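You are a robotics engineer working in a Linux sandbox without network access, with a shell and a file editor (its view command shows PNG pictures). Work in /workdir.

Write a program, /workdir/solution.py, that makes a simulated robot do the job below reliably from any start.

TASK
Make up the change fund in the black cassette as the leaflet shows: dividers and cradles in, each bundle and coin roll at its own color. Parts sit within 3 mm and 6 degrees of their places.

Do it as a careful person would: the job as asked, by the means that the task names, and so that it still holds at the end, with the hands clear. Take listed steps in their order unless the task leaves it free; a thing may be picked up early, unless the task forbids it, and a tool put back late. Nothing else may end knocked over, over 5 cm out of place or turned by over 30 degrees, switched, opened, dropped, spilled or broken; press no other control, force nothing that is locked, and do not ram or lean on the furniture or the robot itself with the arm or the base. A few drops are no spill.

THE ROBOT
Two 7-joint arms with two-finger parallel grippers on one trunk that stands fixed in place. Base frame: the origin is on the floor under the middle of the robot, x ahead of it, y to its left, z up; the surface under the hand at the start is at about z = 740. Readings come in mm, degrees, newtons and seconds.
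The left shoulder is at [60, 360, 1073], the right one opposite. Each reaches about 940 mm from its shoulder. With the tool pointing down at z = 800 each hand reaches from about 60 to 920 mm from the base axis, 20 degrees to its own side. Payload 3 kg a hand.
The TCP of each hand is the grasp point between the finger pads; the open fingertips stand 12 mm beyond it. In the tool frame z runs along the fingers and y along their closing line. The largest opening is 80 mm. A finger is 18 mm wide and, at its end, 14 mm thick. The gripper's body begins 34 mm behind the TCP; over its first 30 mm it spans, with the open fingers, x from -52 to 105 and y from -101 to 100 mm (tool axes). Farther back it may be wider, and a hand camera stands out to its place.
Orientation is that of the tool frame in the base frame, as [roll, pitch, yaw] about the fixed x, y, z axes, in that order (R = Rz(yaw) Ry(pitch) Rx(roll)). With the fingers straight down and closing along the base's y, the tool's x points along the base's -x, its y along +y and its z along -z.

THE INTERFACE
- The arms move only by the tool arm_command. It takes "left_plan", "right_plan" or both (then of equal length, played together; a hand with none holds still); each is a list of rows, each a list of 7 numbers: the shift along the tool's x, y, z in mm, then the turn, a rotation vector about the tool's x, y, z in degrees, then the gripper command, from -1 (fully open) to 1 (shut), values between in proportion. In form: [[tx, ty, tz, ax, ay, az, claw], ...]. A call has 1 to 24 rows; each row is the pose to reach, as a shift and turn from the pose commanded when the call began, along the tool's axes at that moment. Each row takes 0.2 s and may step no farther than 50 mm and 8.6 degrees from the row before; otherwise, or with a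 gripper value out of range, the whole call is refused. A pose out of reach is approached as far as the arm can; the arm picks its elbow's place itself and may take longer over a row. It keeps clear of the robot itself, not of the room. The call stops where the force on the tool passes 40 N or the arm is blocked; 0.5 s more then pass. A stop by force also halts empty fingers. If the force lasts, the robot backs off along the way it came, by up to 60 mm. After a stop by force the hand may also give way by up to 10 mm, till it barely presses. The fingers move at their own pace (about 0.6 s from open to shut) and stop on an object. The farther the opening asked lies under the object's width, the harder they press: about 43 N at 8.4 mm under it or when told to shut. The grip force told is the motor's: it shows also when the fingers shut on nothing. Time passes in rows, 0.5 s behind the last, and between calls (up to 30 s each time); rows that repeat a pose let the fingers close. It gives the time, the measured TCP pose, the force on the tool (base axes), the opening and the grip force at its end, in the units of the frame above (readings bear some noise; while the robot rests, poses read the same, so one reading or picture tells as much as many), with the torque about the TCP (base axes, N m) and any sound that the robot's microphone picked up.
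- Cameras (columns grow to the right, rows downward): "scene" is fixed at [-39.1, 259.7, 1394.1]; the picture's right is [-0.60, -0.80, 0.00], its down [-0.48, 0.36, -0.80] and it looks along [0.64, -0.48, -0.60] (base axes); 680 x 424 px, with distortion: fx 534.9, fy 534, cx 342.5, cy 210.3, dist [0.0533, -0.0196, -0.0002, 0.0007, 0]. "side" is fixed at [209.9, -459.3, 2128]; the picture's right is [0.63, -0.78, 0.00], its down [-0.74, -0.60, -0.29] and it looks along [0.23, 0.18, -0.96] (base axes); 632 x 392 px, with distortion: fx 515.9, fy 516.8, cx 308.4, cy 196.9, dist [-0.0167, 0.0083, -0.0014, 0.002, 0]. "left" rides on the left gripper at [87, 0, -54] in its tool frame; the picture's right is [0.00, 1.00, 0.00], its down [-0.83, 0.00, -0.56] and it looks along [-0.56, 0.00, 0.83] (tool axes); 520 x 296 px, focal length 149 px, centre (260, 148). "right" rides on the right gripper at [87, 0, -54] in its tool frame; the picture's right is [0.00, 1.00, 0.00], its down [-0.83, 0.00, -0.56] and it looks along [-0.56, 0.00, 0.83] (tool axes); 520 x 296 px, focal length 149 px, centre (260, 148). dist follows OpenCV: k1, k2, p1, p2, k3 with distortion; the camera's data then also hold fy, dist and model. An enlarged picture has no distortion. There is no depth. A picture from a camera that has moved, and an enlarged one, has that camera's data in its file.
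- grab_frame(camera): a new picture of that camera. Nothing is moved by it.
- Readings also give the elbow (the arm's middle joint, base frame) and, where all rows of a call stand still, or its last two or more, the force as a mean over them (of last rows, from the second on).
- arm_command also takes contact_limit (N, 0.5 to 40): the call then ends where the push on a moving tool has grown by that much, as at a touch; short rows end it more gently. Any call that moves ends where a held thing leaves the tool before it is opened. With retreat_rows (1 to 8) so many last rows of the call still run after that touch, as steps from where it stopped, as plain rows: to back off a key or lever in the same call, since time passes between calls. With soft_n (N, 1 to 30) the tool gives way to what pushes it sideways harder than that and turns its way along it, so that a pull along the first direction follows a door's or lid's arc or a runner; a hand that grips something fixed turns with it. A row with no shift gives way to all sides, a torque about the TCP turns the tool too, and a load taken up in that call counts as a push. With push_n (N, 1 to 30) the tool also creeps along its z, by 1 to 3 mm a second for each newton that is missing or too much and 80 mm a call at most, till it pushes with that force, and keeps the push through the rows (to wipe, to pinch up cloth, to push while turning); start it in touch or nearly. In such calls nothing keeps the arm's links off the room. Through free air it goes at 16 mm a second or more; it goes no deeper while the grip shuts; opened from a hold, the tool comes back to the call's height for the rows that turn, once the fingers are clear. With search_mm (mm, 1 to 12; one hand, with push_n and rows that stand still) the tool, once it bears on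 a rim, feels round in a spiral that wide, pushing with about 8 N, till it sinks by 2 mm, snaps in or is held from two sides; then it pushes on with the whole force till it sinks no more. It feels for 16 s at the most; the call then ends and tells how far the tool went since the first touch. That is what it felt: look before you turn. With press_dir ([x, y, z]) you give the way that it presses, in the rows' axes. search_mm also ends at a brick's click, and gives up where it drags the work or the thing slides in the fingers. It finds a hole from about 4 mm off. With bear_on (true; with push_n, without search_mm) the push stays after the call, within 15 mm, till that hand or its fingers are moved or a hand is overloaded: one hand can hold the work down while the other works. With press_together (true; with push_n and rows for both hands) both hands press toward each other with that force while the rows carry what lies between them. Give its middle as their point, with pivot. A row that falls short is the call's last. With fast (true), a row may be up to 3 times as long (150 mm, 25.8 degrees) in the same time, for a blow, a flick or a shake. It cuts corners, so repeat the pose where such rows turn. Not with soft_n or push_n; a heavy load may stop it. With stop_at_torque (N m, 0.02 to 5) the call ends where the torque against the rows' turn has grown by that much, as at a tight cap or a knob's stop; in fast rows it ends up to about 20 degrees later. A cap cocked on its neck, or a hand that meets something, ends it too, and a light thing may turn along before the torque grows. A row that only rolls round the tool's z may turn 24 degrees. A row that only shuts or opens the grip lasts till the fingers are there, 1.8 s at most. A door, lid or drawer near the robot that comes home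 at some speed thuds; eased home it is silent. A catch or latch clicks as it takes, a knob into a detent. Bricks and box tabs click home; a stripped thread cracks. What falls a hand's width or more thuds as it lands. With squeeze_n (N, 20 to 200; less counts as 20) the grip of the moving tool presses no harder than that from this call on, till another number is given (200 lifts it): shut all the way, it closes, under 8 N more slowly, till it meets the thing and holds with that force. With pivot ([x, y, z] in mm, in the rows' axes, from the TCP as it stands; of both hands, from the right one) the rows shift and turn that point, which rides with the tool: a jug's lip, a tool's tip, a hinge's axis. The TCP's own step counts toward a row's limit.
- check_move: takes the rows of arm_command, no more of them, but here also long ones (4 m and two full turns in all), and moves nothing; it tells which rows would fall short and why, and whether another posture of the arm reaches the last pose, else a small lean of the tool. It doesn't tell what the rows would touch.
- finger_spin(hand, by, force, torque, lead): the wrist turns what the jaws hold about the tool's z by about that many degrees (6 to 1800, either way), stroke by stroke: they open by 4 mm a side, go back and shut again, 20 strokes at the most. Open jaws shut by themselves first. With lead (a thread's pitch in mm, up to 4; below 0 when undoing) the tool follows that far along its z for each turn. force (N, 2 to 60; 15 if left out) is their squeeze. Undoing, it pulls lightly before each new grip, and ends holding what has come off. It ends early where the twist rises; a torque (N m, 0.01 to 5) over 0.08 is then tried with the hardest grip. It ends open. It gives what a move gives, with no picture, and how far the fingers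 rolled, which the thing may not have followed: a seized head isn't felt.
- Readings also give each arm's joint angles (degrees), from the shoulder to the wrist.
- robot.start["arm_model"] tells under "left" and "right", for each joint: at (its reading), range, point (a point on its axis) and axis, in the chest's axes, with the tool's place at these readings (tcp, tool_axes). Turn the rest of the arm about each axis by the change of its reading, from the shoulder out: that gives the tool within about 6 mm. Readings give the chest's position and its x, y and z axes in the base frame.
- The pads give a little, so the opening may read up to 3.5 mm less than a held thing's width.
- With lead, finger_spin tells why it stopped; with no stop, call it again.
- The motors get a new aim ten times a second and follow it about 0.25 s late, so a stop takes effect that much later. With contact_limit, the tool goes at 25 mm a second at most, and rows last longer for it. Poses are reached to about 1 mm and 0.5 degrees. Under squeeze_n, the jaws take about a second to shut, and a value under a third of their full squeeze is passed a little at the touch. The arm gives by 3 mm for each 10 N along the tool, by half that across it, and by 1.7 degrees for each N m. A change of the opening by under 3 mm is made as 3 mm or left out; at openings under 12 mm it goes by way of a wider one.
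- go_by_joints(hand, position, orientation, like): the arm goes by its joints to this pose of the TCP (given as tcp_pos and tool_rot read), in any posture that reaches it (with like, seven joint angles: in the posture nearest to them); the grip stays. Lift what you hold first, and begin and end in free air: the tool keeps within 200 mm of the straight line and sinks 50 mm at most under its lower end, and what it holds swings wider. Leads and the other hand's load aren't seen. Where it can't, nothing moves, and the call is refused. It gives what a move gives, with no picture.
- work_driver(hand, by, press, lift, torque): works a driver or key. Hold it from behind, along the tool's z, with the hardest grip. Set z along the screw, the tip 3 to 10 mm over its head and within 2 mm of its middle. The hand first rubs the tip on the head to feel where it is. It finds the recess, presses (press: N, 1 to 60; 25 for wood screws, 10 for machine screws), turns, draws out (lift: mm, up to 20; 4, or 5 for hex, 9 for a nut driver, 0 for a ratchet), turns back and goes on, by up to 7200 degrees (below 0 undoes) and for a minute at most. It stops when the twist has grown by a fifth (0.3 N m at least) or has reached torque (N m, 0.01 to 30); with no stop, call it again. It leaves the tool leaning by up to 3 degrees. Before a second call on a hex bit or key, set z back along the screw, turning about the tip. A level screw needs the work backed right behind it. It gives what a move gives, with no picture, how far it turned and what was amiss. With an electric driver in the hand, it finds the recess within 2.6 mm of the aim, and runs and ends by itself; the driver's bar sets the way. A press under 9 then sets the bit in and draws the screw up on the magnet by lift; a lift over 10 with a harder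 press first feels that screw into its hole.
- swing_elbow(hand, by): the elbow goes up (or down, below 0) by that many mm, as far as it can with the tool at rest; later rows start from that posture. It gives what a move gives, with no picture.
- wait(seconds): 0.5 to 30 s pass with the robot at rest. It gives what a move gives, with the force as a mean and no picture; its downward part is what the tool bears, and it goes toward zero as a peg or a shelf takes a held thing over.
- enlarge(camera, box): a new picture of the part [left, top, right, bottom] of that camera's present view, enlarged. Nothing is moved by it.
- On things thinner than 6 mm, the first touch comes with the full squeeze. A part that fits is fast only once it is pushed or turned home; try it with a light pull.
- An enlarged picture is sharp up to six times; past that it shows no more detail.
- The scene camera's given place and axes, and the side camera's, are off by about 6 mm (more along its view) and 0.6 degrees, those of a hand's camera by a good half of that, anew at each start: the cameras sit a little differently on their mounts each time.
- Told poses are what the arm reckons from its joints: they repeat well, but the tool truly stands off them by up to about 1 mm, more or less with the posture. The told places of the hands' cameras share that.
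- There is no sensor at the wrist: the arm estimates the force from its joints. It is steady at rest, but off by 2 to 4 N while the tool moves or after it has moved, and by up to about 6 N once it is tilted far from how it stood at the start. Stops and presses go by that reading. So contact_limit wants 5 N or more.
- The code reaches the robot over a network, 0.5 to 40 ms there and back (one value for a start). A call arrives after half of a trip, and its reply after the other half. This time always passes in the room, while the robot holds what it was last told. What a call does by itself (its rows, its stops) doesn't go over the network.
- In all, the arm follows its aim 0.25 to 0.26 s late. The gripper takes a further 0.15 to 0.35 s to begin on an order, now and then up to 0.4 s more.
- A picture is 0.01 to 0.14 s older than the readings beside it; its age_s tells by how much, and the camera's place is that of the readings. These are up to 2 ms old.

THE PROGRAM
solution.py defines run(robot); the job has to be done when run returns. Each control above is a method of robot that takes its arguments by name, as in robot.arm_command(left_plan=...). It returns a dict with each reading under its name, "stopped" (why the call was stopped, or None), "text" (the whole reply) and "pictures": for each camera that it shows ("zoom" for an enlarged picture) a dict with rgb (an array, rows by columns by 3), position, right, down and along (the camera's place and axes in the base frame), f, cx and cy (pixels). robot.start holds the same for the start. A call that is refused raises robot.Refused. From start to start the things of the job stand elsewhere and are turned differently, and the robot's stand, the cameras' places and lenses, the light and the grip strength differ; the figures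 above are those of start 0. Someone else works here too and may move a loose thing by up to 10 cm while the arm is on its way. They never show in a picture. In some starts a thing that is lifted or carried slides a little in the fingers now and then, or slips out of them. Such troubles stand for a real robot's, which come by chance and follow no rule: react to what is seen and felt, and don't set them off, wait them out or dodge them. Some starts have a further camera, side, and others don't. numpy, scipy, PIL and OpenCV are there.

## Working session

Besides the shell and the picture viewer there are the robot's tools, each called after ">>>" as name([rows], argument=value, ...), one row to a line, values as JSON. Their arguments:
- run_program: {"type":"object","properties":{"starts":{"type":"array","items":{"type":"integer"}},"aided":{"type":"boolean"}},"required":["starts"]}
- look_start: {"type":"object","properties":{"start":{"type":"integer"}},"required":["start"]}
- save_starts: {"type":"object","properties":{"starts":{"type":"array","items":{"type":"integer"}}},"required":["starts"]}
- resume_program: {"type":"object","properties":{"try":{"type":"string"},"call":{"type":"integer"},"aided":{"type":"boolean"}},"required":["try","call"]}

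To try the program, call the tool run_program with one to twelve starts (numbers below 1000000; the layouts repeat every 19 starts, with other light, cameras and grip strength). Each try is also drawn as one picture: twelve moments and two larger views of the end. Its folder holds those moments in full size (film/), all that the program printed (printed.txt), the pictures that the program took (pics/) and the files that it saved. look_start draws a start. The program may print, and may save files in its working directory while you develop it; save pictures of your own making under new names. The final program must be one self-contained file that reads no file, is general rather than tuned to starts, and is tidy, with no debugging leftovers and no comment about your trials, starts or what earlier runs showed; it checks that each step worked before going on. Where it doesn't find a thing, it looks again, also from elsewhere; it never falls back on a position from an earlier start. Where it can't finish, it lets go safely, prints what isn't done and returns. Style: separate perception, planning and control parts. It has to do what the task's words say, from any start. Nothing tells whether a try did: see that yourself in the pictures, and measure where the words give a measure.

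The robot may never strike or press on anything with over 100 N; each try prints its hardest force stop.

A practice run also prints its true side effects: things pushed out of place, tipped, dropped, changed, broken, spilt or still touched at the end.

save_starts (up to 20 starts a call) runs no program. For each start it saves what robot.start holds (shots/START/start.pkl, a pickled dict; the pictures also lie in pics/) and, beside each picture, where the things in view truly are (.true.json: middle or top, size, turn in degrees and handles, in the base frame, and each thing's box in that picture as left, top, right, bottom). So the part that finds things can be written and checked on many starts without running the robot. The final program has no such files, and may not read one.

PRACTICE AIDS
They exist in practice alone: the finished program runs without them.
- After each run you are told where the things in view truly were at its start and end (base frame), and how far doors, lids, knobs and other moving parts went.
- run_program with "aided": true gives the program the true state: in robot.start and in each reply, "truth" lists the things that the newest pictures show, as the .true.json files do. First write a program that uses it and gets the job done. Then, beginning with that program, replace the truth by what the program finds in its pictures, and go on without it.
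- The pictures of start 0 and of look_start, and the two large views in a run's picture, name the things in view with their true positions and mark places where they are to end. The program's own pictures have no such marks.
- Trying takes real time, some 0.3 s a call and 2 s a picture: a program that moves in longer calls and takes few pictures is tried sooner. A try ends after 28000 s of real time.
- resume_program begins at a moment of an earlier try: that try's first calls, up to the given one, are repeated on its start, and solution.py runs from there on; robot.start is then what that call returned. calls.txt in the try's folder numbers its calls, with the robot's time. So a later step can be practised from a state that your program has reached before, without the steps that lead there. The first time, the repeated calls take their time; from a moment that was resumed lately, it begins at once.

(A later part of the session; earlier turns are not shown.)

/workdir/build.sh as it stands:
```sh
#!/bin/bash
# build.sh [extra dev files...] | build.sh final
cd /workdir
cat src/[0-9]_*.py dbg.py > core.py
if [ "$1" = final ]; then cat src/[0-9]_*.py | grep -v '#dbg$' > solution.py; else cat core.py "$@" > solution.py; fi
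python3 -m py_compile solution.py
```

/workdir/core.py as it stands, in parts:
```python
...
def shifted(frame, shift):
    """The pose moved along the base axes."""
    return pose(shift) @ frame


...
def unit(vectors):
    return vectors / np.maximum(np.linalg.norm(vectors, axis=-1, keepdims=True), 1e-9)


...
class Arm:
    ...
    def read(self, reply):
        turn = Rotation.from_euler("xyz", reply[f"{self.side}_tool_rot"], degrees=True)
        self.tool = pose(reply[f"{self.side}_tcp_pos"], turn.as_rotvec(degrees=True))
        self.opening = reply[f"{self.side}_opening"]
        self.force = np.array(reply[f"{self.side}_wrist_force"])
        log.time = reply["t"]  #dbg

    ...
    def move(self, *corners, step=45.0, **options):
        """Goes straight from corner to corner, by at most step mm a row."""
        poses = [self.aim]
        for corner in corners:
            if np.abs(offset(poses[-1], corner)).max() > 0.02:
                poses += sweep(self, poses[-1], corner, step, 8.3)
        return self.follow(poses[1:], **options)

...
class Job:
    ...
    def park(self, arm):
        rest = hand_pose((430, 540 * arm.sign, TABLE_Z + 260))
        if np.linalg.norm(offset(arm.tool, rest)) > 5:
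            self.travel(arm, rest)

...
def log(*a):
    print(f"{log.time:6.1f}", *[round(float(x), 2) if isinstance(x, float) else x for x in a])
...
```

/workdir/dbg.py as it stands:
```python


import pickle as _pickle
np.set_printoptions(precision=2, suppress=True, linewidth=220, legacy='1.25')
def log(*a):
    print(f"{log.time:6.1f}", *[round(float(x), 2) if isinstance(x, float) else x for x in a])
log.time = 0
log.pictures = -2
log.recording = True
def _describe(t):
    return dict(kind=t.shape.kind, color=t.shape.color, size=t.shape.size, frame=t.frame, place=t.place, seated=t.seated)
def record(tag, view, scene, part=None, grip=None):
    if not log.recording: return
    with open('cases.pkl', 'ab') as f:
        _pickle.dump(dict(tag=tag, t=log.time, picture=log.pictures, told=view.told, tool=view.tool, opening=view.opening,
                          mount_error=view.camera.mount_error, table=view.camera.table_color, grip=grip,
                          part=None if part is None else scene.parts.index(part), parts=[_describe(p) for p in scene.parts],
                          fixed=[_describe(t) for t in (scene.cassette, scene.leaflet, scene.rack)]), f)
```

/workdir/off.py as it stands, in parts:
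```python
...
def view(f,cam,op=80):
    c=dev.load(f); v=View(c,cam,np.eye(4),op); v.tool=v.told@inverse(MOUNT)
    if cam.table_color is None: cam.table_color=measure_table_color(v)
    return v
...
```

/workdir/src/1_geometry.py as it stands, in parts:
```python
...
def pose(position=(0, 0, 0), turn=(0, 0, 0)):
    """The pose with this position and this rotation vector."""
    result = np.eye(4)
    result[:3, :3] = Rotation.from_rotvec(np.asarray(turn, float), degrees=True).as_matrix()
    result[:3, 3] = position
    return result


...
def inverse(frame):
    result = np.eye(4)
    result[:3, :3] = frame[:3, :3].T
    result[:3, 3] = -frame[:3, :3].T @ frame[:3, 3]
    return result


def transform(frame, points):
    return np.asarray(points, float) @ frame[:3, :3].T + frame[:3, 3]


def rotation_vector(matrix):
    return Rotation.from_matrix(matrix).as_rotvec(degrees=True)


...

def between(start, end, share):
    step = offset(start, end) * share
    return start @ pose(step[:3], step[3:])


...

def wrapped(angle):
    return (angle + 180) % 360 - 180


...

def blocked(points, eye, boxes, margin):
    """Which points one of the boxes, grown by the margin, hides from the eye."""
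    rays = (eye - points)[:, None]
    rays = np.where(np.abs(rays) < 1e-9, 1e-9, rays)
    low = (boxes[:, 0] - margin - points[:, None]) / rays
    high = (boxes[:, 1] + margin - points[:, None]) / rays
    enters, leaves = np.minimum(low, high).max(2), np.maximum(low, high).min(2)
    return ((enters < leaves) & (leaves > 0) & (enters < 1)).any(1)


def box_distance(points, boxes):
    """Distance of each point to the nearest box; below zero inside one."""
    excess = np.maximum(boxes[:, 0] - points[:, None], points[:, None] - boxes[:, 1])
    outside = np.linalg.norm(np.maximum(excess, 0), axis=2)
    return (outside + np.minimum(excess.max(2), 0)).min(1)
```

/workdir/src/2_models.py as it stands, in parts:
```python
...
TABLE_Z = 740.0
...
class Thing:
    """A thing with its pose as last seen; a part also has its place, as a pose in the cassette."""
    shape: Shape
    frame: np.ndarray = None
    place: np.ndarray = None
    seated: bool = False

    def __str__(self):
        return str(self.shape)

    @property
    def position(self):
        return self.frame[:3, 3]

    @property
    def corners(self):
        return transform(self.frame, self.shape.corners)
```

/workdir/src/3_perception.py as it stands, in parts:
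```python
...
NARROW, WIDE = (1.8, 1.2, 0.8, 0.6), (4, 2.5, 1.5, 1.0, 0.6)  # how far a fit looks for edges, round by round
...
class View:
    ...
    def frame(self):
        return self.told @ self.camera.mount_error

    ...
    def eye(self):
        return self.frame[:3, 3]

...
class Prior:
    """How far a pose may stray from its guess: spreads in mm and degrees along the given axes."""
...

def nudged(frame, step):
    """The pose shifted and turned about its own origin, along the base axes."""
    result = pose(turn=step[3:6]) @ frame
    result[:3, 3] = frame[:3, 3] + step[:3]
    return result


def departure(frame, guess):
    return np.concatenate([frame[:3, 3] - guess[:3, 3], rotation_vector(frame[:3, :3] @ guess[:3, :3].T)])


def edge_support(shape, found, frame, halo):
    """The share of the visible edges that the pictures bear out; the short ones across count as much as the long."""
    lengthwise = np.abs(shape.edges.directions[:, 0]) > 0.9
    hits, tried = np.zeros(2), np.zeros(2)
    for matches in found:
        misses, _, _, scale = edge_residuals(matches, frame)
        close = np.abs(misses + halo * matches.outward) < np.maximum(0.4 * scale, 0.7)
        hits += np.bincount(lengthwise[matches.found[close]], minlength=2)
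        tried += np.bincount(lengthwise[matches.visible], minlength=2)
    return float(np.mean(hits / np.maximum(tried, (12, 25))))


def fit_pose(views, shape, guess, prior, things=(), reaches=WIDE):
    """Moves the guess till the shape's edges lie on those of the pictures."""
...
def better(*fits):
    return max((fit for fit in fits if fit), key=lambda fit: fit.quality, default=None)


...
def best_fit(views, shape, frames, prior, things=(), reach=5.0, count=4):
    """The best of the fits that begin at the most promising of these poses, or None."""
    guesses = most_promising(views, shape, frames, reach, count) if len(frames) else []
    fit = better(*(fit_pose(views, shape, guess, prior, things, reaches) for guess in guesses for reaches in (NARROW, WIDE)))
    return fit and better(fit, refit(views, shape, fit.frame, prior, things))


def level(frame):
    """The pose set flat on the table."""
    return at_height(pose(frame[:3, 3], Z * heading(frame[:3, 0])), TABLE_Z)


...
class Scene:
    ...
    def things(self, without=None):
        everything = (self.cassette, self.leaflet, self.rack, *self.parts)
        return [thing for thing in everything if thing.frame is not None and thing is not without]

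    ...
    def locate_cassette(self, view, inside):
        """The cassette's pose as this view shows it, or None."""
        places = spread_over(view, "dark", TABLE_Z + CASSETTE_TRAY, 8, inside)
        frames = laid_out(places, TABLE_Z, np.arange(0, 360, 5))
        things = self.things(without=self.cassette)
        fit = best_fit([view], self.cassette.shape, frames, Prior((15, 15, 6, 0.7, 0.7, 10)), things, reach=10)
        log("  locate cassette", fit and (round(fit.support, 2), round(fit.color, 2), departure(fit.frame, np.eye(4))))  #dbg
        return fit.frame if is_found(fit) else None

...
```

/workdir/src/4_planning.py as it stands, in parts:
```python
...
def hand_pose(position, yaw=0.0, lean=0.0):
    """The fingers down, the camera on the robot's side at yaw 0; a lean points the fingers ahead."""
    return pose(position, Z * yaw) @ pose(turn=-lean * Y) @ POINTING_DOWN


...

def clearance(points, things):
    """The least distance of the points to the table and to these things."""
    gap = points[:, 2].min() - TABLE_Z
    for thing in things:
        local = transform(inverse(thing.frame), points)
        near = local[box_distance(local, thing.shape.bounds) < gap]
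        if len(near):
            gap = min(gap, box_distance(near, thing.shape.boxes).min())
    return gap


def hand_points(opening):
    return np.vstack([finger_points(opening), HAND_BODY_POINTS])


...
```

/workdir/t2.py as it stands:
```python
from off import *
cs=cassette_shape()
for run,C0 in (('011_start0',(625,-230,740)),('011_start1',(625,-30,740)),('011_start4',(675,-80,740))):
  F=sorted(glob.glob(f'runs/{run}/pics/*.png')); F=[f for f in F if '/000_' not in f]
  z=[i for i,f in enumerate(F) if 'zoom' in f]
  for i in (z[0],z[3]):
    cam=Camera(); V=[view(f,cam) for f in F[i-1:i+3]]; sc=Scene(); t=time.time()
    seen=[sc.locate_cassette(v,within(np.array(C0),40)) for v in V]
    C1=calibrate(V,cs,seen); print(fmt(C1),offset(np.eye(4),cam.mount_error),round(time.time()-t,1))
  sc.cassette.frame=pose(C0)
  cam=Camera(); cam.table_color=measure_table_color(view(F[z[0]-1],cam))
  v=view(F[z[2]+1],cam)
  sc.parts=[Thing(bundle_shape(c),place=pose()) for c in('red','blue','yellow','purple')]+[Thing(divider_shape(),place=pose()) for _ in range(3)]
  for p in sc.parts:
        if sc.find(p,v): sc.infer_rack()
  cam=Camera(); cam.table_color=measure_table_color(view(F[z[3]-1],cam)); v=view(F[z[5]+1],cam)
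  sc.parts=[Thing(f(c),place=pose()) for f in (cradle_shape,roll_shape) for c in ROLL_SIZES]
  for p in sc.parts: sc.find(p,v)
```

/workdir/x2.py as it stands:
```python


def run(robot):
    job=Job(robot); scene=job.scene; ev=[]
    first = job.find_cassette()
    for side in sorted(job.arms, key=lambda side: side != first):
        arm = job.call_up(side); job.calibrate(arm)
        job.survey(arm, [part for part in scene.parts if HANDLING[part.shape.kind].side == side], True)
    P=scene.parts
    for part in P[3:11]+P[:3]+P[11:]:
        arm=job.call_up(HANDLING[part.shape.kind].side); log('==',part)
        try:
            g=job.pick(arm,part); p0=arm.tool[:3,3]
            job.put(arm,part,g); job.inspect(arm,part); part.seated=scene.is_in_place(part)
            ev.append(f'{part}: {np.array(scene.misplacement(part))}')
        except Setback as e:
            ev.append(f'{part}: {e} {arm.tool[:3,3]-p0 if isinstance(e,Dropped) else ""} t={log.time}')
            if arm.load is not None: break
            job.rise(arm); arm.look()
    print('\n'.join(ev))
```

View /workdir/v/a.png

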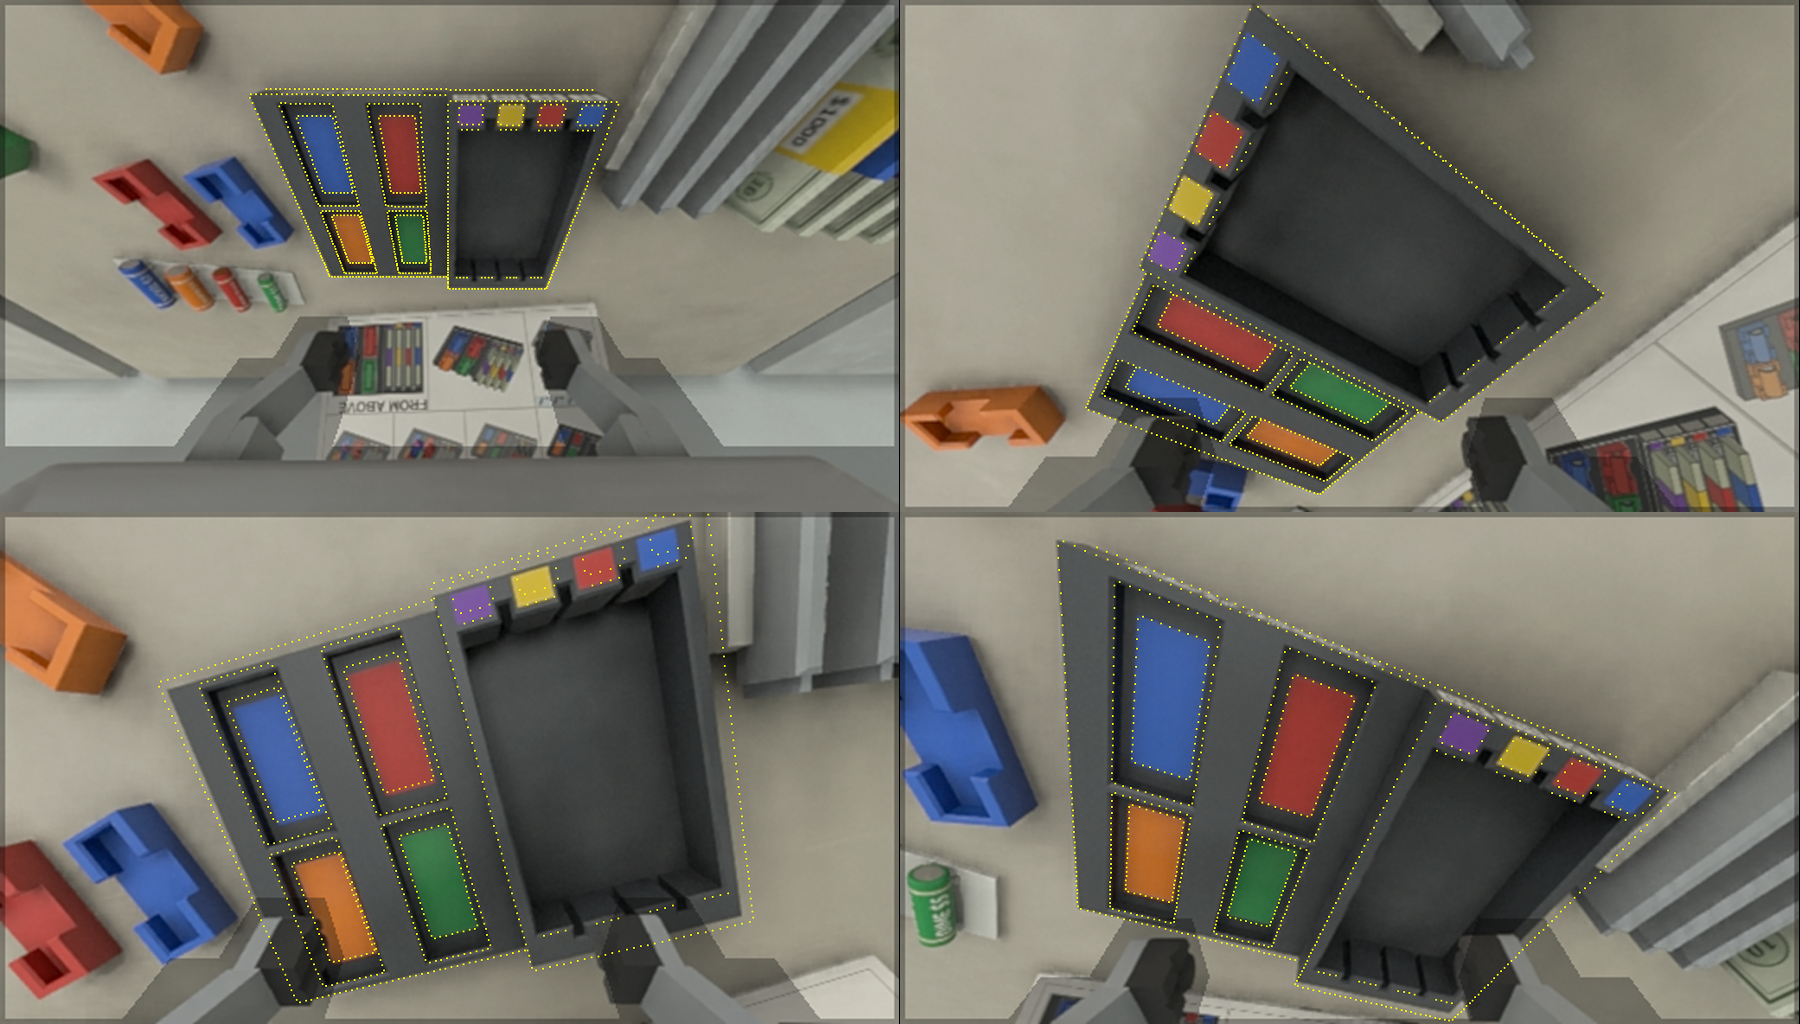

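```bash
cd /workdir && python3 - <<'E'
p='src/3_perception.py'; s=open(p).read()
old=s[s.index('        fit = best_fit([view], self.cassette.shape, frames, Prior((15, 15, 6'):s.index('        log("  locate cassette"')]
new='''        prior = Prior((15, 15, 6, 0.7, 0.7, 10))
        fit = best_fit([view], self.cassette.shape, frames, prior, things, reach=10)
        if fit is not None:  # a camera that sits nearer or farther than it is told shows it larger or smaller
            sight = unit(fit.frame[:3, 3] - view.eye)
            guesses = (shifted(level(fit.frame), sight * depth) for depth in (-12, -8, -4, 0, 4, 8, 12))
            fit = better(fit, *(fit_pose([view], self.cassette.shape, guess, prior, things, (7, *WIDE)) for guess in guesses))
'''
s=s.replace(old,new); open(p,'w').write(s)
E
./build.sh x2.py; time python3 t2.py 2>&1 | tail -52
```

```text
   0.0 survey green roll (0.89, 0.92, array([ 714.97, -440.03,  754.2 ,    0.  ,   -0.03,    4.59]))
   0.0 survey orange roll (0.95, 1.0, array([ 721.77, -543.38,  757.41,    0.01,   -0.08,    3.61]))
   0.0   locate cassette (0.91, 1.0, array([629.71, -34.31, 735.12,  -0.24,  -0.28,  -0.02]))
   0.0   locate cassette (0.86, 0.89, array([624.09, -36.39, 733.72,  -0.24,   0.46,   0.04]))
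   0.0   locate cassette (0.81, 0.81, array([625.91, -34.49, 732.17,  -0.39,   0.12,   0.21]))
   0.0   locate cassette (0.82, 0.93, array([630.31, -31.91, 733.69,  -0.27,  -0.15,   0.12]))
[624.35 -30.27 738.99   0.06   0.09   0.19] [ 1.88 -0.68 -7.35  0.09  0.43  0.13] 4.8
   0.0   locate cassette (0.91, 1.0, array([625.32, -30.07, 742.08,  -0.39,  -0.4 ,   0.24]))
   0.0   locate cassette (0.88, 0.97, array([625.14, -29.48, 741.35,  -0.02,  -0.71,   0.25]))
   0.0   locate cassette (0.79, 0.9, array([626.43, -29.51, 740.91,  -0.36,  -0.36,   0.42]))
   0.0   locate cassette (0.84, 1.0, array([625.74, -30.04, 741.61,  -0.54,  -0.2 ,   0.26]))
[625.09 -30.18 739.09  -0.01  -0.07   0.28] [-2.03 -0.85  1.65  0.25  0.4   0.24] 5.0
   0.0 survey red bundle (0.76, 0.89, array([553.61, 373.37, 779.21,  -2.16,   0.89,  -6.56]))
   0.0 survey blue bundle (0.82, 1.0, array([548.38, 302.51, 776.55,   0.69,  -0.47,  -7.16]))
   0.0 survey yellow bundle (0.96, 1.0, array([542.68, 265.33, 777.93,   0.42,  -0.05,  -7.06]))
   0.0 survey purple bundle (0.79, 0.99, array([551.89, 339.16, 777.15,   0.45,   0.23,  -6.83]))
   0.0 survey divider (0.66, 0.9, array([554.89, 228.44, 767.14,  -0.37,  -0.03,  -9.  ]))
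   0.0 survey divider (0.65, 0.82, array([534.  , 149.77, 767.01,   0.04,   0.02,  -6.97]))
   0.0 survey divider (0.51, 1.0, array([538.36, 187.14, 766.95,  -0.03,   0.  ,  -6.98]))
   0.0 survey red cradle (0.91, 1.0, array([ 630.53, -309.64,  753.17,    0.04,   -0.18,   13.43]))
   0.0 survey blue cradle (0.74, 1.0, array([ 628.06, -225.24,  753.28,    0.12,   -0.07,   14.81]))
   0.0 survey green cradle (0.86, 0.96, array([ 546.41, -440.71,  753.15,   -0.04,   -0.02,   41.84]))
   0.0 survey orange cradle (0.82, 1.0, array([ 465.21, -232.68,  753.14,    0.06,   -0.04,   39.54]))
   0.0 survey red roll (0.9, 0.95, array([ 765.05, -312.06,  754.75,    0.  ,    0.05,   -7.31]))
   0.0 survey blue roll (0.73, 0.92, array([ 750.58, -413.63,  755.87,   -0.  ,   -0.04,   -3.87]))
   0.0 survey green roll (0.76, 0.64, array([ 765.69, -260.85,  754.25,    0.01,    0.11,   -8.77]))
   0.0 survey orange roll (0.89, 1.0, array([ 970.1 , -129.36,  757.34,   -0.  ,    0.02,   17.9 ]))
   0.0   locate cassette (0.91, 1.0, array([680.28, -78.91, 742.75,  -0.04,  -0.43,   0.23]))
   0.0   locate cassette (0.88, 0.74, array([678.45, -83.1 , 741.64,  -0.16,  -0.  ,   0.17]))
   0.0   locate cassette (0.92, 0.74, array([681.11, -80.23, 739.77,   0.  ,  -0.26,   0.2 ]))
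   0.0   locate cassette (0.86, 0.83, array([680.38, -77.01, 741.72,   0.12,  -0.29,   0.24]))
[675.4  -78.71 739.16   0.09   0.01   0.01] [ 0.23 -4.64 -0.93  0.26 -0.03  0.21] 4.8
   0.0   locate cassette (0.89, 1.0, array([674.36, -83.58, 744.  ,   0.32,  -0.67,  -0.23]))
   0.0   locate cassette (0.93, 0.94, array([678.49, -81.77, 743.8 ,   0.56,  -0.04,  -0.29]))
   0.0   locate cassette (0.86, 0.9, array([677.35, -83.01, 743.26,   0.2 ,  -0.28,  -0.29]))
   0.0   locate cassette (0.88, 0.66, array([673.31, -83.69, 743.51,   0.11,  -0.39,  -0.3 ]))
[674.53 -79.49 739.51   0.13   0.09   0.13] [ 3.86 -0.7   3.21  0.44  0.12 -0.42] 4.8
   0.0 survey red bundle (0.64, 0.59, array([ 901.77, -202.4 ,  778.08,   -1.48,    0.41,  -41.6 ]))
   0.0 survey blue bundle (0.86, 0.89, array([748.61, 289.52, 778.67,   2.32,  -1.08, -27.81]))
   0.0 survey yellow bundle (0.84, 1.0, array([731.13, 254.94, 776.69,   0.89,   0.01, -27.52]))
   0.0 survey purple bundle (0.9, 1.0, array([766.58, 322.84, 776.44,   0.36,   0.34, -27.14]))
   0.0 survey divider (0.78, 1.0, array([693.62, 186.95, 767.48,   0.18,  -0.05, -27.79]))
   0.0 survey divider (0.77, 0.9, array([683.73, 147.65, 766.95,   1.  ,  -0.43, -28.19]))
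   0.0 survey divider (0.78, 0.99, array([711.68, 220.36, 767.27,  -0.34,  -0.26, -27.87]))
   0.0 survey red cradle (0.92, 1.0, array([ 577.53, -458.46,  753.18,    0.15,   -0.07,   -2.76]))
   0.0 survey blue cradle (0.67, 0.64, array([ 914.  , -295.26,  753.12,    0.57,   -0.21,    3.19]))
   0.0 survey green cradle (0.96, 1.0, array([ 576.61, -576.83,  753.39,    0.25,   -0.24,  -32.77]))
   0.0 survey orange cradle (0.83, 1.0, array([ 586.19, -320.64,  753.9 ,    0.34,   -0.09,   -2.29]))
   0.0 survey red roll (0.92, 1.0, array([ 774.32, -392.37,  754.82,   -0.01,   -0.03,  -14.23]))
   0.0 survey blue roll (0.82, 0.91, array([ 747.73, -491.67,  755.81,    0.  ,    0.02,  -11.55]))
   0.0 survey green roll (0.83, 0.93, array([ 998.77, -245.43,  754.24,    0.01,   -0.05,    9.5 ]))
   0.0 survey orange roll (0.87, 1.0, array([ 762.43, -443.22,  757.4 ,    0.01,    0.03,  -13.91]))
real	0m54.047s
user	0m55.814s
sys	0m0.856s
```

```bash
cd /workdir && cp -r src src_v1 && python3 - <<'E'
import re
p='src/1_geometry.py'; s=open(p).read()
old=s[s.index('def blocked('):s.index('def box_distance')]
new='''def entry_shares(starts, rays, boxes, margin):
    """After what share of its length each ray enters one of the boxes, grown by the margin; inf if it does not."""
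    starts, rays = starts[..., None, :], np.where(np.abs(rays) < 1e-9, 1e-9, rays)[:, None]
    low, high = (boxes[:, 0] - margin - starts) / rays, (boxes[:, 1] + margin - starts) / rays
    enters, leaves = np.minimum(low, high).max(2), np.maximum(low, high).min(2)
    return np.where((enters < leaves) & (leaves > 0), enters, np.inf).min(1)


def blocked(points, eye, boxes, margin):
    """Which points one of the boxes, grown by the margin, hides from the eye."""
    return entry_shares(points, eye - points, boxes, margin) < 1


'''
s=s.replace(old,new)
s=s.replace('''def between(''','''def nudged(frame, step):
    """The pose shifted and turned about its own origin, along the base axes."""
    result = pose(turn=step[3:6]) @ frame
    result[:3, 3] = frame[:3, 3] + step[:3]
    return result


def departure(frame, guess):
    """Shift and turn from the guess to the pose, along the base axes."""
    return np.concatenate([frame[:3, 3] - guess[:3, 3], rotation_vector(frame[:3, :3] @ guess[:3, :3].T)])


def aligning(direction, goal):
    """The least turn that brings the direction onto the goal."""
    return pose(turn=Rotation.align_vectors(goal, direction)[0].as_rotvec(degrees=True))


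def between(''')
s=s.replace('''def wrapped(''','''def angle_between(first, second):
    return np.degrees(np.arccos(np.clip(unit(first) @ unit(second), -1, 1)))


def wrapped(''')
open(p,'w').write(s)

p='src/2_models.py'; s=open(p).read()
s=s.replace('''    """A thing with its pose as last seen; a part also has its place, as a pose in the cassette."""
    shape: Shape
    frame: np.ndarray = None
    place: np.ndarray = None
    seated: bool = False
''','''    """A thing with its pose as last seen; a part also has its place, as a pose in the cassette."""
    shape: Shape
    frame: np.ndarray = None
    place: np.ndarray = None
    seated: bool = False
    lost_at: np.ndarray = None  # where it was last, while its pose is not known
''')
s+='''
    def lose(self):
        self.lost_at, self.frame, self.seated = self.position, None, False


def clearance(points, things):
    """The least distance of the points to the table and to these things."""
    gap = points[:, 2].min() - TABLE_Z
    for thing in things:
        local = transform(inverse(thing.frame), points)
        near = local[box_distance(local, thing.shape.bounds) < max(gap, 0)]
        if len(near):
            gap = min(gap, box_distance(near, thing.shape.boxes).min())
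    return gap
'''
open(p,'w').write(s)
p='src/3_perception.py'; s=open(p).read()
a=s.index('def nudged('); b=s.index('def edge_support')
s=s[:a]+s[b:]
open(p,'w').write(s)
p='src/4_planning.py'; s=open(p).read()
a=s.index('def clearance('); b=s.index('def hand_points')
s=s[:a]+s[b:]
open(p,'w').write(s)
E
cat > x3.py <<'E'


def run(robot):
    job=Job(robot); L,R=job.arms['left'],job.arms['right']
    print(robot.start['arm_model']['left']['range'])
    r=robot.check_move(left_plan=[[0,0,50,0,0,0,-1],[-600,0,50,0,0,0,-1]]); print({k:v for k,v in r.items() if k!='pictures'})
    r=robot.check_move(left_plan=[[0,0,50,0,0,0,-1]]); print({k:v for k,v in r.items() if k!='pictures'})
    def go(arm,*h,**k):
        s=arm.move(*h,**k); r=robot.wait(seconds=.5)
        print('  ',arm.side,s and s[:160],departure(arm.tool,h[-1]).round(1),r[arm.side+'_joint angles'],r[arm.side+'_elbow'])
        return s
    job.park(R); job.park(L)
    C=np.array([480,0,930.])
    for roll,(yl,yr),near in ((45,(0,0),'left'),(45,(0,180),'left'),(45,(180,0),'right'),(45,(180,180),'right')):
        print('case',roll,yl,yr,near)
        def H(arm,yaw,sep):
            return pose(C+X*sep/2*(-1 if arm.side==near else 1))@pose(turn=-X*roll*arm.sign)@hand_pose((0,0,12 if arm is L else 6),yaw)
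        L.asked_opening=30; R.asked_opening=44
        go(L,hand_pose((480,220,1000),yl)); go(R,hand_pose((480,-220,1000),yr))
        go(R,H(R,yr,100))
        for sep in (100,84,72,62,54):
            g=H(L,yl,2*sep-100)
            if sep==100: go(L,g@pose(-Z*70))
            if go(L,g): break
            if sep==72: robot.grab_frame(camera='scene'); robot.grab_frame(camera='left')
        go(L,L.aim@pose(-Z*80),hand_pose((480,260,1000),yl)); go(R,hand_pose((480,-260,1000),yr))
E
./build.sh x3.py
```

```text
(no output)
```

>>> run_program(starts=[0])

```text
start 0: the program ran to its end; ended at 121 s after 84 calls; force stops 0; side effects: none; picture: runs/012_start0/film.png
truly, at the start (base frame, mm): bill divider middle [545.0, -38.0, 767.0], turned -1.0 degrees; bill divider middle [546.0, 0.0, 767.0], turned -1.0 degrees; bill divider middle [547.0, 38.0, 767.0], turned -1.0 degrees; one dollar bundle middle [548.0, 114.0, 778.0], turned -1.0 degrees; five dollar bundle middle [549.0, 190.0, 778.0], turned -1.0 degrees; ten dollar bundle middle [547.0, 76.0, 778.0], turned -1.0 degrees; twenty dollar bundle middle [549.0, 152.0, 778.0], turned -1.0 degrees; red coin cradle middle [618.0, -580.0, 753.0], turned -143.0 degrees; penny roll middle [721.0, -491.0, 755.0], turned -86.0 degrees; blue coin cradle middle [609.0, -454.0, 753.0], turned -108.0 degrees; nickel roll middle [728.0, -594.0, 756.0], turned -86.0 degrees; green coin cradle middle [455.0, -642.0, 753.0], turned 141.0 degrees; dime roll middle [717.0, -440.0, 754.0], turned -86.0 degrees; orange coin cradle middle [398.0, -407.0, 753.0], turned -88.0 degrees; quarter roll middle [724.0, -542.0, 757.0], turned -86.0 degrees; bill rack middle [547.0, 76.0, 750.0], turned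 -1.0 degrees
truly, at the end (base frame, mm): bill divider middle [545.0, -38.0, 767.0], turned -1.0 degrees; bill divider middle [546.0, 0.0, 767.0], turned -1.0 degrees; bill divider middle [547.0, 38.0, 767.0], turned -1.0 degrees; one dollar bundle middle [548.0, 114.0, 778.0], turned -1.0 degrees; five dollar bundle middle [549.0, 190.0, 778.0], turned -1.0 degrees; ten dollar bundle middle [547.0, 76.0, 778.0], turned -1.0 degrees; twenty dollar bundle middle [549.0, 152.0, 778.0], turned -1.0 degrees; red coin cradle middle [618.0, -580.0, 753.0], turned -143.0 degrees; penny roll middle [721.0, -491.0, 755.0], turned -86.0 degrees; blue coin cradle middle [609.0, -454.0, 753.0], turned -108.0 degrees; nickel roll middle [728.0, -594.0, 756.0], turned -86.0 degrees; green coin cradle middle [455.0, -642.0, 753.0], turned 141.0 degrees; dime roll middle [717.0, -440.0, 754.0], turned -86.0 degrees; orange coin cradle middle [398.0, -407.0, 753.0], turned -88.0 degrees; quarter roll middle [724.0, -542.0, 757.0], turned -86.0 degrees; change fund cassette middle [625.0, -230.0, 761.0], turned -90.0 degrees
 -0.3  0.5] op 29.8
   left fell short [ -0.7   7.    0.7  -0.1   0.1 -25.4] [-79.0, -98.5, 68.2, 136.6, 79.8, 111.2, 118.7] [75.0, 34.0, 1055.9]
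   right None [ 0.7 -0.5 -0.5  0.1 -0.  -0.2] [-24.2, -16.6, 42.3, 143.6, 14.7, 49.8, 7.2] [53.9, -296.1, 1393.0]
   right None [-0.5 -0.9 -0.1 -0.4 -0.2 -0.1] [-2.4, 3.9, 42.4, 142.2, 84.2, 30.4, -35.3] [145.1, -308.0, 1384.1]
  88.8     stop: fell short miss [ -49.2  -110.45 -127.3    43.43  -10.43   23.85] F [-0.4  0.7  1. ] op 29.8
   left fell short [-49.2 168.1  11.9  43.4  -9.5 -24.2] [-79.8, -98.6, 68.2, 136.1, 80.2, 112.1, 118.5] [78.9, 34.0, 1056.1]
  90.6     stop: fell short miss [ -49.   -108.97 -196.1    42.75  -10.18   23.94] F [-1.   0.9  0.7] op 29.8
   left fell short [-49.  215.7  61.6  42.7  -9.7 -24.1] [-79.7, -98.2, 68.3, 136.2, 80.6, 112.1, 118.7] [79.1, 34.1, 1057.9]
  93.2     stop: fell short miss [  1.8   25.9  -68.7   -1.52  -0.6   21.89] F [-0.4 -0.4  1.4] op 29.8
   left fell short [  1.8 -25.9  68.7  -1.5   0.6 -21.9] [-87.7, -98.6, 58.1, 130.3, 75.6, 121.2, 118.8] [117.1, 38.9, 1069.0]
   right None [ 0.7 -0.6  0.2  0.1 -0.1  0.1] [-25.6, -18.2, 38.8, 145.5, 15.0, 49.7, 1.9] [49.0, -297.0, 1392.8]
case 45 180 180 right
  98.2     stop: fell short miss [  1.9  -14.1  -67.4   -1.42  -0.58  21.89] F [0.3 0.  1.1] op 29.8
   left fell short [  1.9  14.1  67.4  -1.4   0.6 -21.9] [-87.6, -98.7, 58.2, 130.4, 75.6, 121.1, 118.8] [117.2, 37.9, 1067.9]
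   right None [ 0.1  0.6 -0.5  0.  -0.1  0.3] [-0.8, -13.1, 19.2, 143.9, 5.7, 48.6, -166.0] [64.0, -333.1, 1398.1]
   right None [-0.1 -0.2 -0.6  0.   0.2 -0.2] [131.7, -40.0, -96.6, 150.5, 10.4, 1.3, -165.3] [261.2, -462.0, 1309.0]
 112.8     stop: fell short miss [ -48.1   -67.46 -179.77   42.56   -9.4    20.36] F [-0.3  0.5  1.2] op 29.8
   left fell short [-48.1 174.8  79.4  42.6  -7.7 -21. ] [-87.7, -98.2, 58.3, 130.2, 75.6, 121.3, 118.9] [117.0, 37.9, 1070.9]
 114.6     stop: fell short miss [ -47.7   -68.02 -247.51   42.09   -9.58   20.27] F [0.6 0.2 1. ] op 29.8
   left fell short [-47.7 223.1 126.9  42.1  -7.6 -21.1] [-88.1, -98.8, 58.3, 130.1, 76.3, 122.2, 118.9] [119.9, 38.8, 1068.0]
 117.2     stop: fell short miss [   2.9    19.8  -122.8    -2.33   -0.69   18.69] F [ 0.8 -0.2  1.8] op 29.8
   left fell short [  2.9 -19.8 122.8  -2.3   0.7 -18.7] [-96.5, -98.8, 49.7, 124.1, 74.0, 130.3, 118.7] [158.9, 49.0, 1077.1]
   right None [-0.1 -0.2 -0.4  0.   0.2 -0.1] [66.6, -23.1, -52.7, 144.9, -23.2, 52.2, -148.8] [89.0, -458.0, 1383.0]
```

```bash
cd /workdir; cut -c1-900 runs/012_start0/printed.txt | head -48; ls runs/012_start0/pics
```

```text
[[-164.0, 164.0], [-99.0, 99.0], [-164.0, 164.0], [6.0, 174.0], [-164.0, 164.0], [-33.0, 179.0], [-209.0, 119.0]]
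{'stopped': None, 'text': 'left hand would fall short: row 2 (row 2: the arm is stretched; short by 438.0 mm and 0.0 degrees; no clear posture reaches the last pose from here)', 'left hand would fall short': 'row 2 (row 2: the arm is stretched; short by 438.0 mm and 0.0 degrees; no clear posture reaches the last pose from here)'}
{'stopped': None, 'text': 'every row is in reach', 'every row is in reach': ''}
case 45 0 0 left
   left None [ 0.3 -0.8 -0.6  0.2 -0.  -0.3] [15.5, -12.4, 3.0, 143.9, 0.7, 48.5, 17.7] [71.0, 351.9, 1399.1]
   right None [-0.8  0.3 -0.9 -0.1  0.2 -0.1] [1.8, -13.0, 16.6, 143.9, 5.0, 48.8, 14.8] [65.1, -336.0, 1399.0]
   right None [-0.3 -0.8 -0.3 -0.3 -0.2  0.1] [10.2, 15.1, 22.5, 127.4, 70.4, 33.7, -28.8] [208.0, -301.0, 1358.1]
   left None [ 0.3  0.3 -0.2  0.  -0.1  0.1] [35.3, -9.2, -2.9, 148.2, 72.8, 38.1, -27.0] [86.9, 346.0, 1398.1]
   left None [ 0.  -0.3  0.8  0.1 -0.1  0. ] [38.6, 2.1, 0.4, 142.5, 85.0, 33.3, -35.2] [133.0, 300.9, 1386.0]
   left None [ 0.3  0.1 -0.2  0.1  0.   0. ] [37.8, 3.8, -0.2, 140.3, 83.3, 34.2, -34.5] [142.1, 296.9, 1383.0]
   left None [0.5 0.3 0.2 0.1 0.  0. ] [37.2, 5.1, -0.7, 138.6, 81.9, 35.0, -33.9] [147.9, 294.0, 1380.0]
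   left None [ 0.1  0.1  0.4  0.1 -0.1  0. ] [36.7, 6.1, -1.1, 137.2, 81.0, 35.6, -33.5] [153.9, 292.1, 1378.0]
   left None [ 0.2 -0.5 -0.1  0.1  0.   0. ] [36.4, 7.1, -1.3, 135.9, 80.2, 36.0, -33.1] [158.0, 290.0, 1376.2]
   left None [ 0.6  0.3 -0.8  0.1  0.1  0.1] [17.9, -14.2, -4.5, 145.7, -1.5, 48.5, 14.6] [63.9, 364.9, 1400.0]
   right None [ 0.1 -0.1 -0.3  0.3  0.1 -0.2] [0.1, -14.6, 13.3, 145.6, 4.5, 48.9, 10.1] [57.9, -340.9, 1399.0]
case 45 0 180 left
   left None [-0.5  0.2 -0.6  0.1  0.1  0.1] [19.9, -12.4, -1.5, 143.9, -0.4, 48.6, 18.9] [73.0, 357.9, 1399.0]
   right None [-0.1  0.2 -0.5  0.1  0.2  0.3] [22.7, -12.4, -4.3, 143.9, -1.0, 48.6, -161.0] [73.9, -361.0, 1399.0]
   right None [-0.4  1.3  0.4 -0.1  0.  -0.1] [8.1, 15.3, 24.5, 127.6, 70.3, 33.4, -208.7] [209.3, -304.1, 1358.2]
   left None [ 0.4 -0.4  0.6 -0.2 -0.2 -0. ] [40.0, -9.4, -7.6, 148.3, 72.4, 37.6, -26.9] [89.0, 350.0, 1398.0]
   left None [-0.4 -0.8  0.1 -0.1 -0.1 -0.1] [43.3, 2.0, -4.3, 142.6, 85.4, 33.6, -35.6] [132.0, 301.1, 1386.0]
   left None [ 0.1  0.4 -0.2 -0.1  0.  -0.1] [42.4, 3.8, -5.0, 140.3, 83.6, 34.7, -34.9] [141.0, 296.0, 1383.1]
   left None [-0.6  0.   0.3 -0.1 -0.1 -0.1] [41.8, 5.1, -5.4, 138.6, 82.5, 35.5, -34.3] [147.0, 292.0, 1380.1]
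   left None [-0.1 -0.2  0.3 -0.1 -0.1 -0. ] [41.3, 6.2, -5.8, 137.2, 81.5, 36.2, -33.9] [152.1, 290.0, 1377.9]
   left None [ 0.3  0.1  0.  -0.1  0.  -0. ] [40.9, 7.1, -6.1, 135.9, 80.7, 36.7, -33.5] [157.0, 288.0, 1376.0]
   left None [ 0.1  0.1 -0.3  0.1  0.   0.2] [21.1, -14.5, -7.7, 145.8, -2.6, 48.6, 15.5] [64.0, 369.9, 1399.0]
   right None [ 0.3 -0.9 -0.7  0.2 -0.  -0.2] [-1.4, -14.8, 14.7, 145.8, 5.2, 48.6, -170.4] [57.0, -338.8, 1399.0]
case 45 180 0 right
  75.9     stop: fell short miss [-0.7  -7.   -0.7  -0.08 -0.12 25.4 ] F [ 1.  -0.3  0.5] op 29.8
   left fell short [ -0.7   7.    0.7  -0.1   0.1 -25.4] [-79.0, -98.5, 68.2, 136.6, 79.8, 111.2, 118.7] [75.0, 34.0, 1055.9]
   right None [ 0.7 -0.5 -0.5  0.1 -0.  -0.2] [-24.2, -16.6, 42.3, 143.6, 14.7, 49.8, 7.2] [53.9, -296.1, 1393.0]
   right None [-0.5 -0.9 -0.1 -0.4 -0.2 -0.1] [-2.4, 3.9, 42.4, 142.2, 84.2, 30.4, -35.3] [145.1, -308.0, 1384.1]
  88.8     stop: fell short miss [ -49.2  -110.45 -127.3    43.43  -10.43   23.85] F [-0.4  0.7  1. ] op 29.8
   left fell short [-49.2 168.1  11.9  43.4  -9.5 -24.2] [-79.8, -98.6, 68.2, 136.1, 80.2, 112.1, 118.5] [78.9, 34.0, 1056.1]
  90.6     stop: fell short miss [ -49.   -108.97 -196.1    42.75  -10.18   23.94] F [-1.   0.9  0.7] op 29.8
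   left fell short [-49.  215.7  61.6  42.7  -9.7 -24.1] [-79.7, -98.2, 68.3, 136.2, 80.6, 112.1, 118.7] [79.1, 34.1, 1057.9]
  93.2     stop: fell short miss [  1.8   25.9  -68.7   -1.52  -0.6   21.89] F [-0.4 -0.4  1.4] op 29.8
   left fell short [  1.8 -25.9  68.7  -1.5   0.6 -21.9] [-87.7, -98.6, 58.1, 130.3, 75.6, 121.2, 118.8] [117.1, 38.9, 1069.0]
   right None [ 0.7 -0.6  0.2  0.1 -0.1  0.1] [-25.6, -18.2, 38.8, 145.5, 15.0, 49.7, 1.9] [49.0, -297.0, 1392.8]
case 45 180 180 right
  98.2     stop: fell short miss [  1.9  -14.1  -67.4   -1.42  -0.58  21.89] F [0.3 0.  1.1] op 29.8
   left fell short [  1.9  14.1  67.4  -1.4   0.6 -21.9] [-87.6, -98.7, 58.2, 130.4, 75.6, 121.1, 118.8] [117.2, 37.9, 1067.9]
   right None [ 0.1  0.6 -0.5  0.  -0.1  0.3] [-0.8, -13.1, 19.2, 143.9, 5.7, 48.6, -166.0] [64.0, -333.1, 1398.1]
   right None [-0.1 -0.2 -0.6  0.   0.2 -0.2] [131.7, -40.0, -96.6, 150.5, 10.4, 1.3, -165.3] [261.2, -462.0, 1309.0]
 112.8     stop: fell short miss [ -48.1   -67.46 -179.77   42.56   -9.4    20.36] F [-0.3  0.5  1.2] op 29.8
   left fell short [-48.1 174.8  79.4  42.6  -7.7 -21. ] [-87.7, -98.2, 58.3, 130.2, 75.6, 121.3, 118.9] [117.0, 37.9, 1070.9]
 114.6     stop: fell short miss [ -47.7   -68.02 -247.51   42.09   -9.58   20.27] F [0.6 0.2 1. ] op 29.8
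   left fell short [-47.7 223.1 126.9  42.1  -7.6 -21.1] [-88.1, -98.8, 58.3, 130.1, 76.3, 122.2, 118.9] [119.9, 38.8, 1068.0]
000_left.json
000_left.png
000_right.json
000_right.png
000_scene.json
000_scene.png
000_side.json
000_side.png
023_scene.json
023_scene.png
024_left.json
024_left.png
053_scene.json
053_scene.png
054_left.json
054_left.png
```

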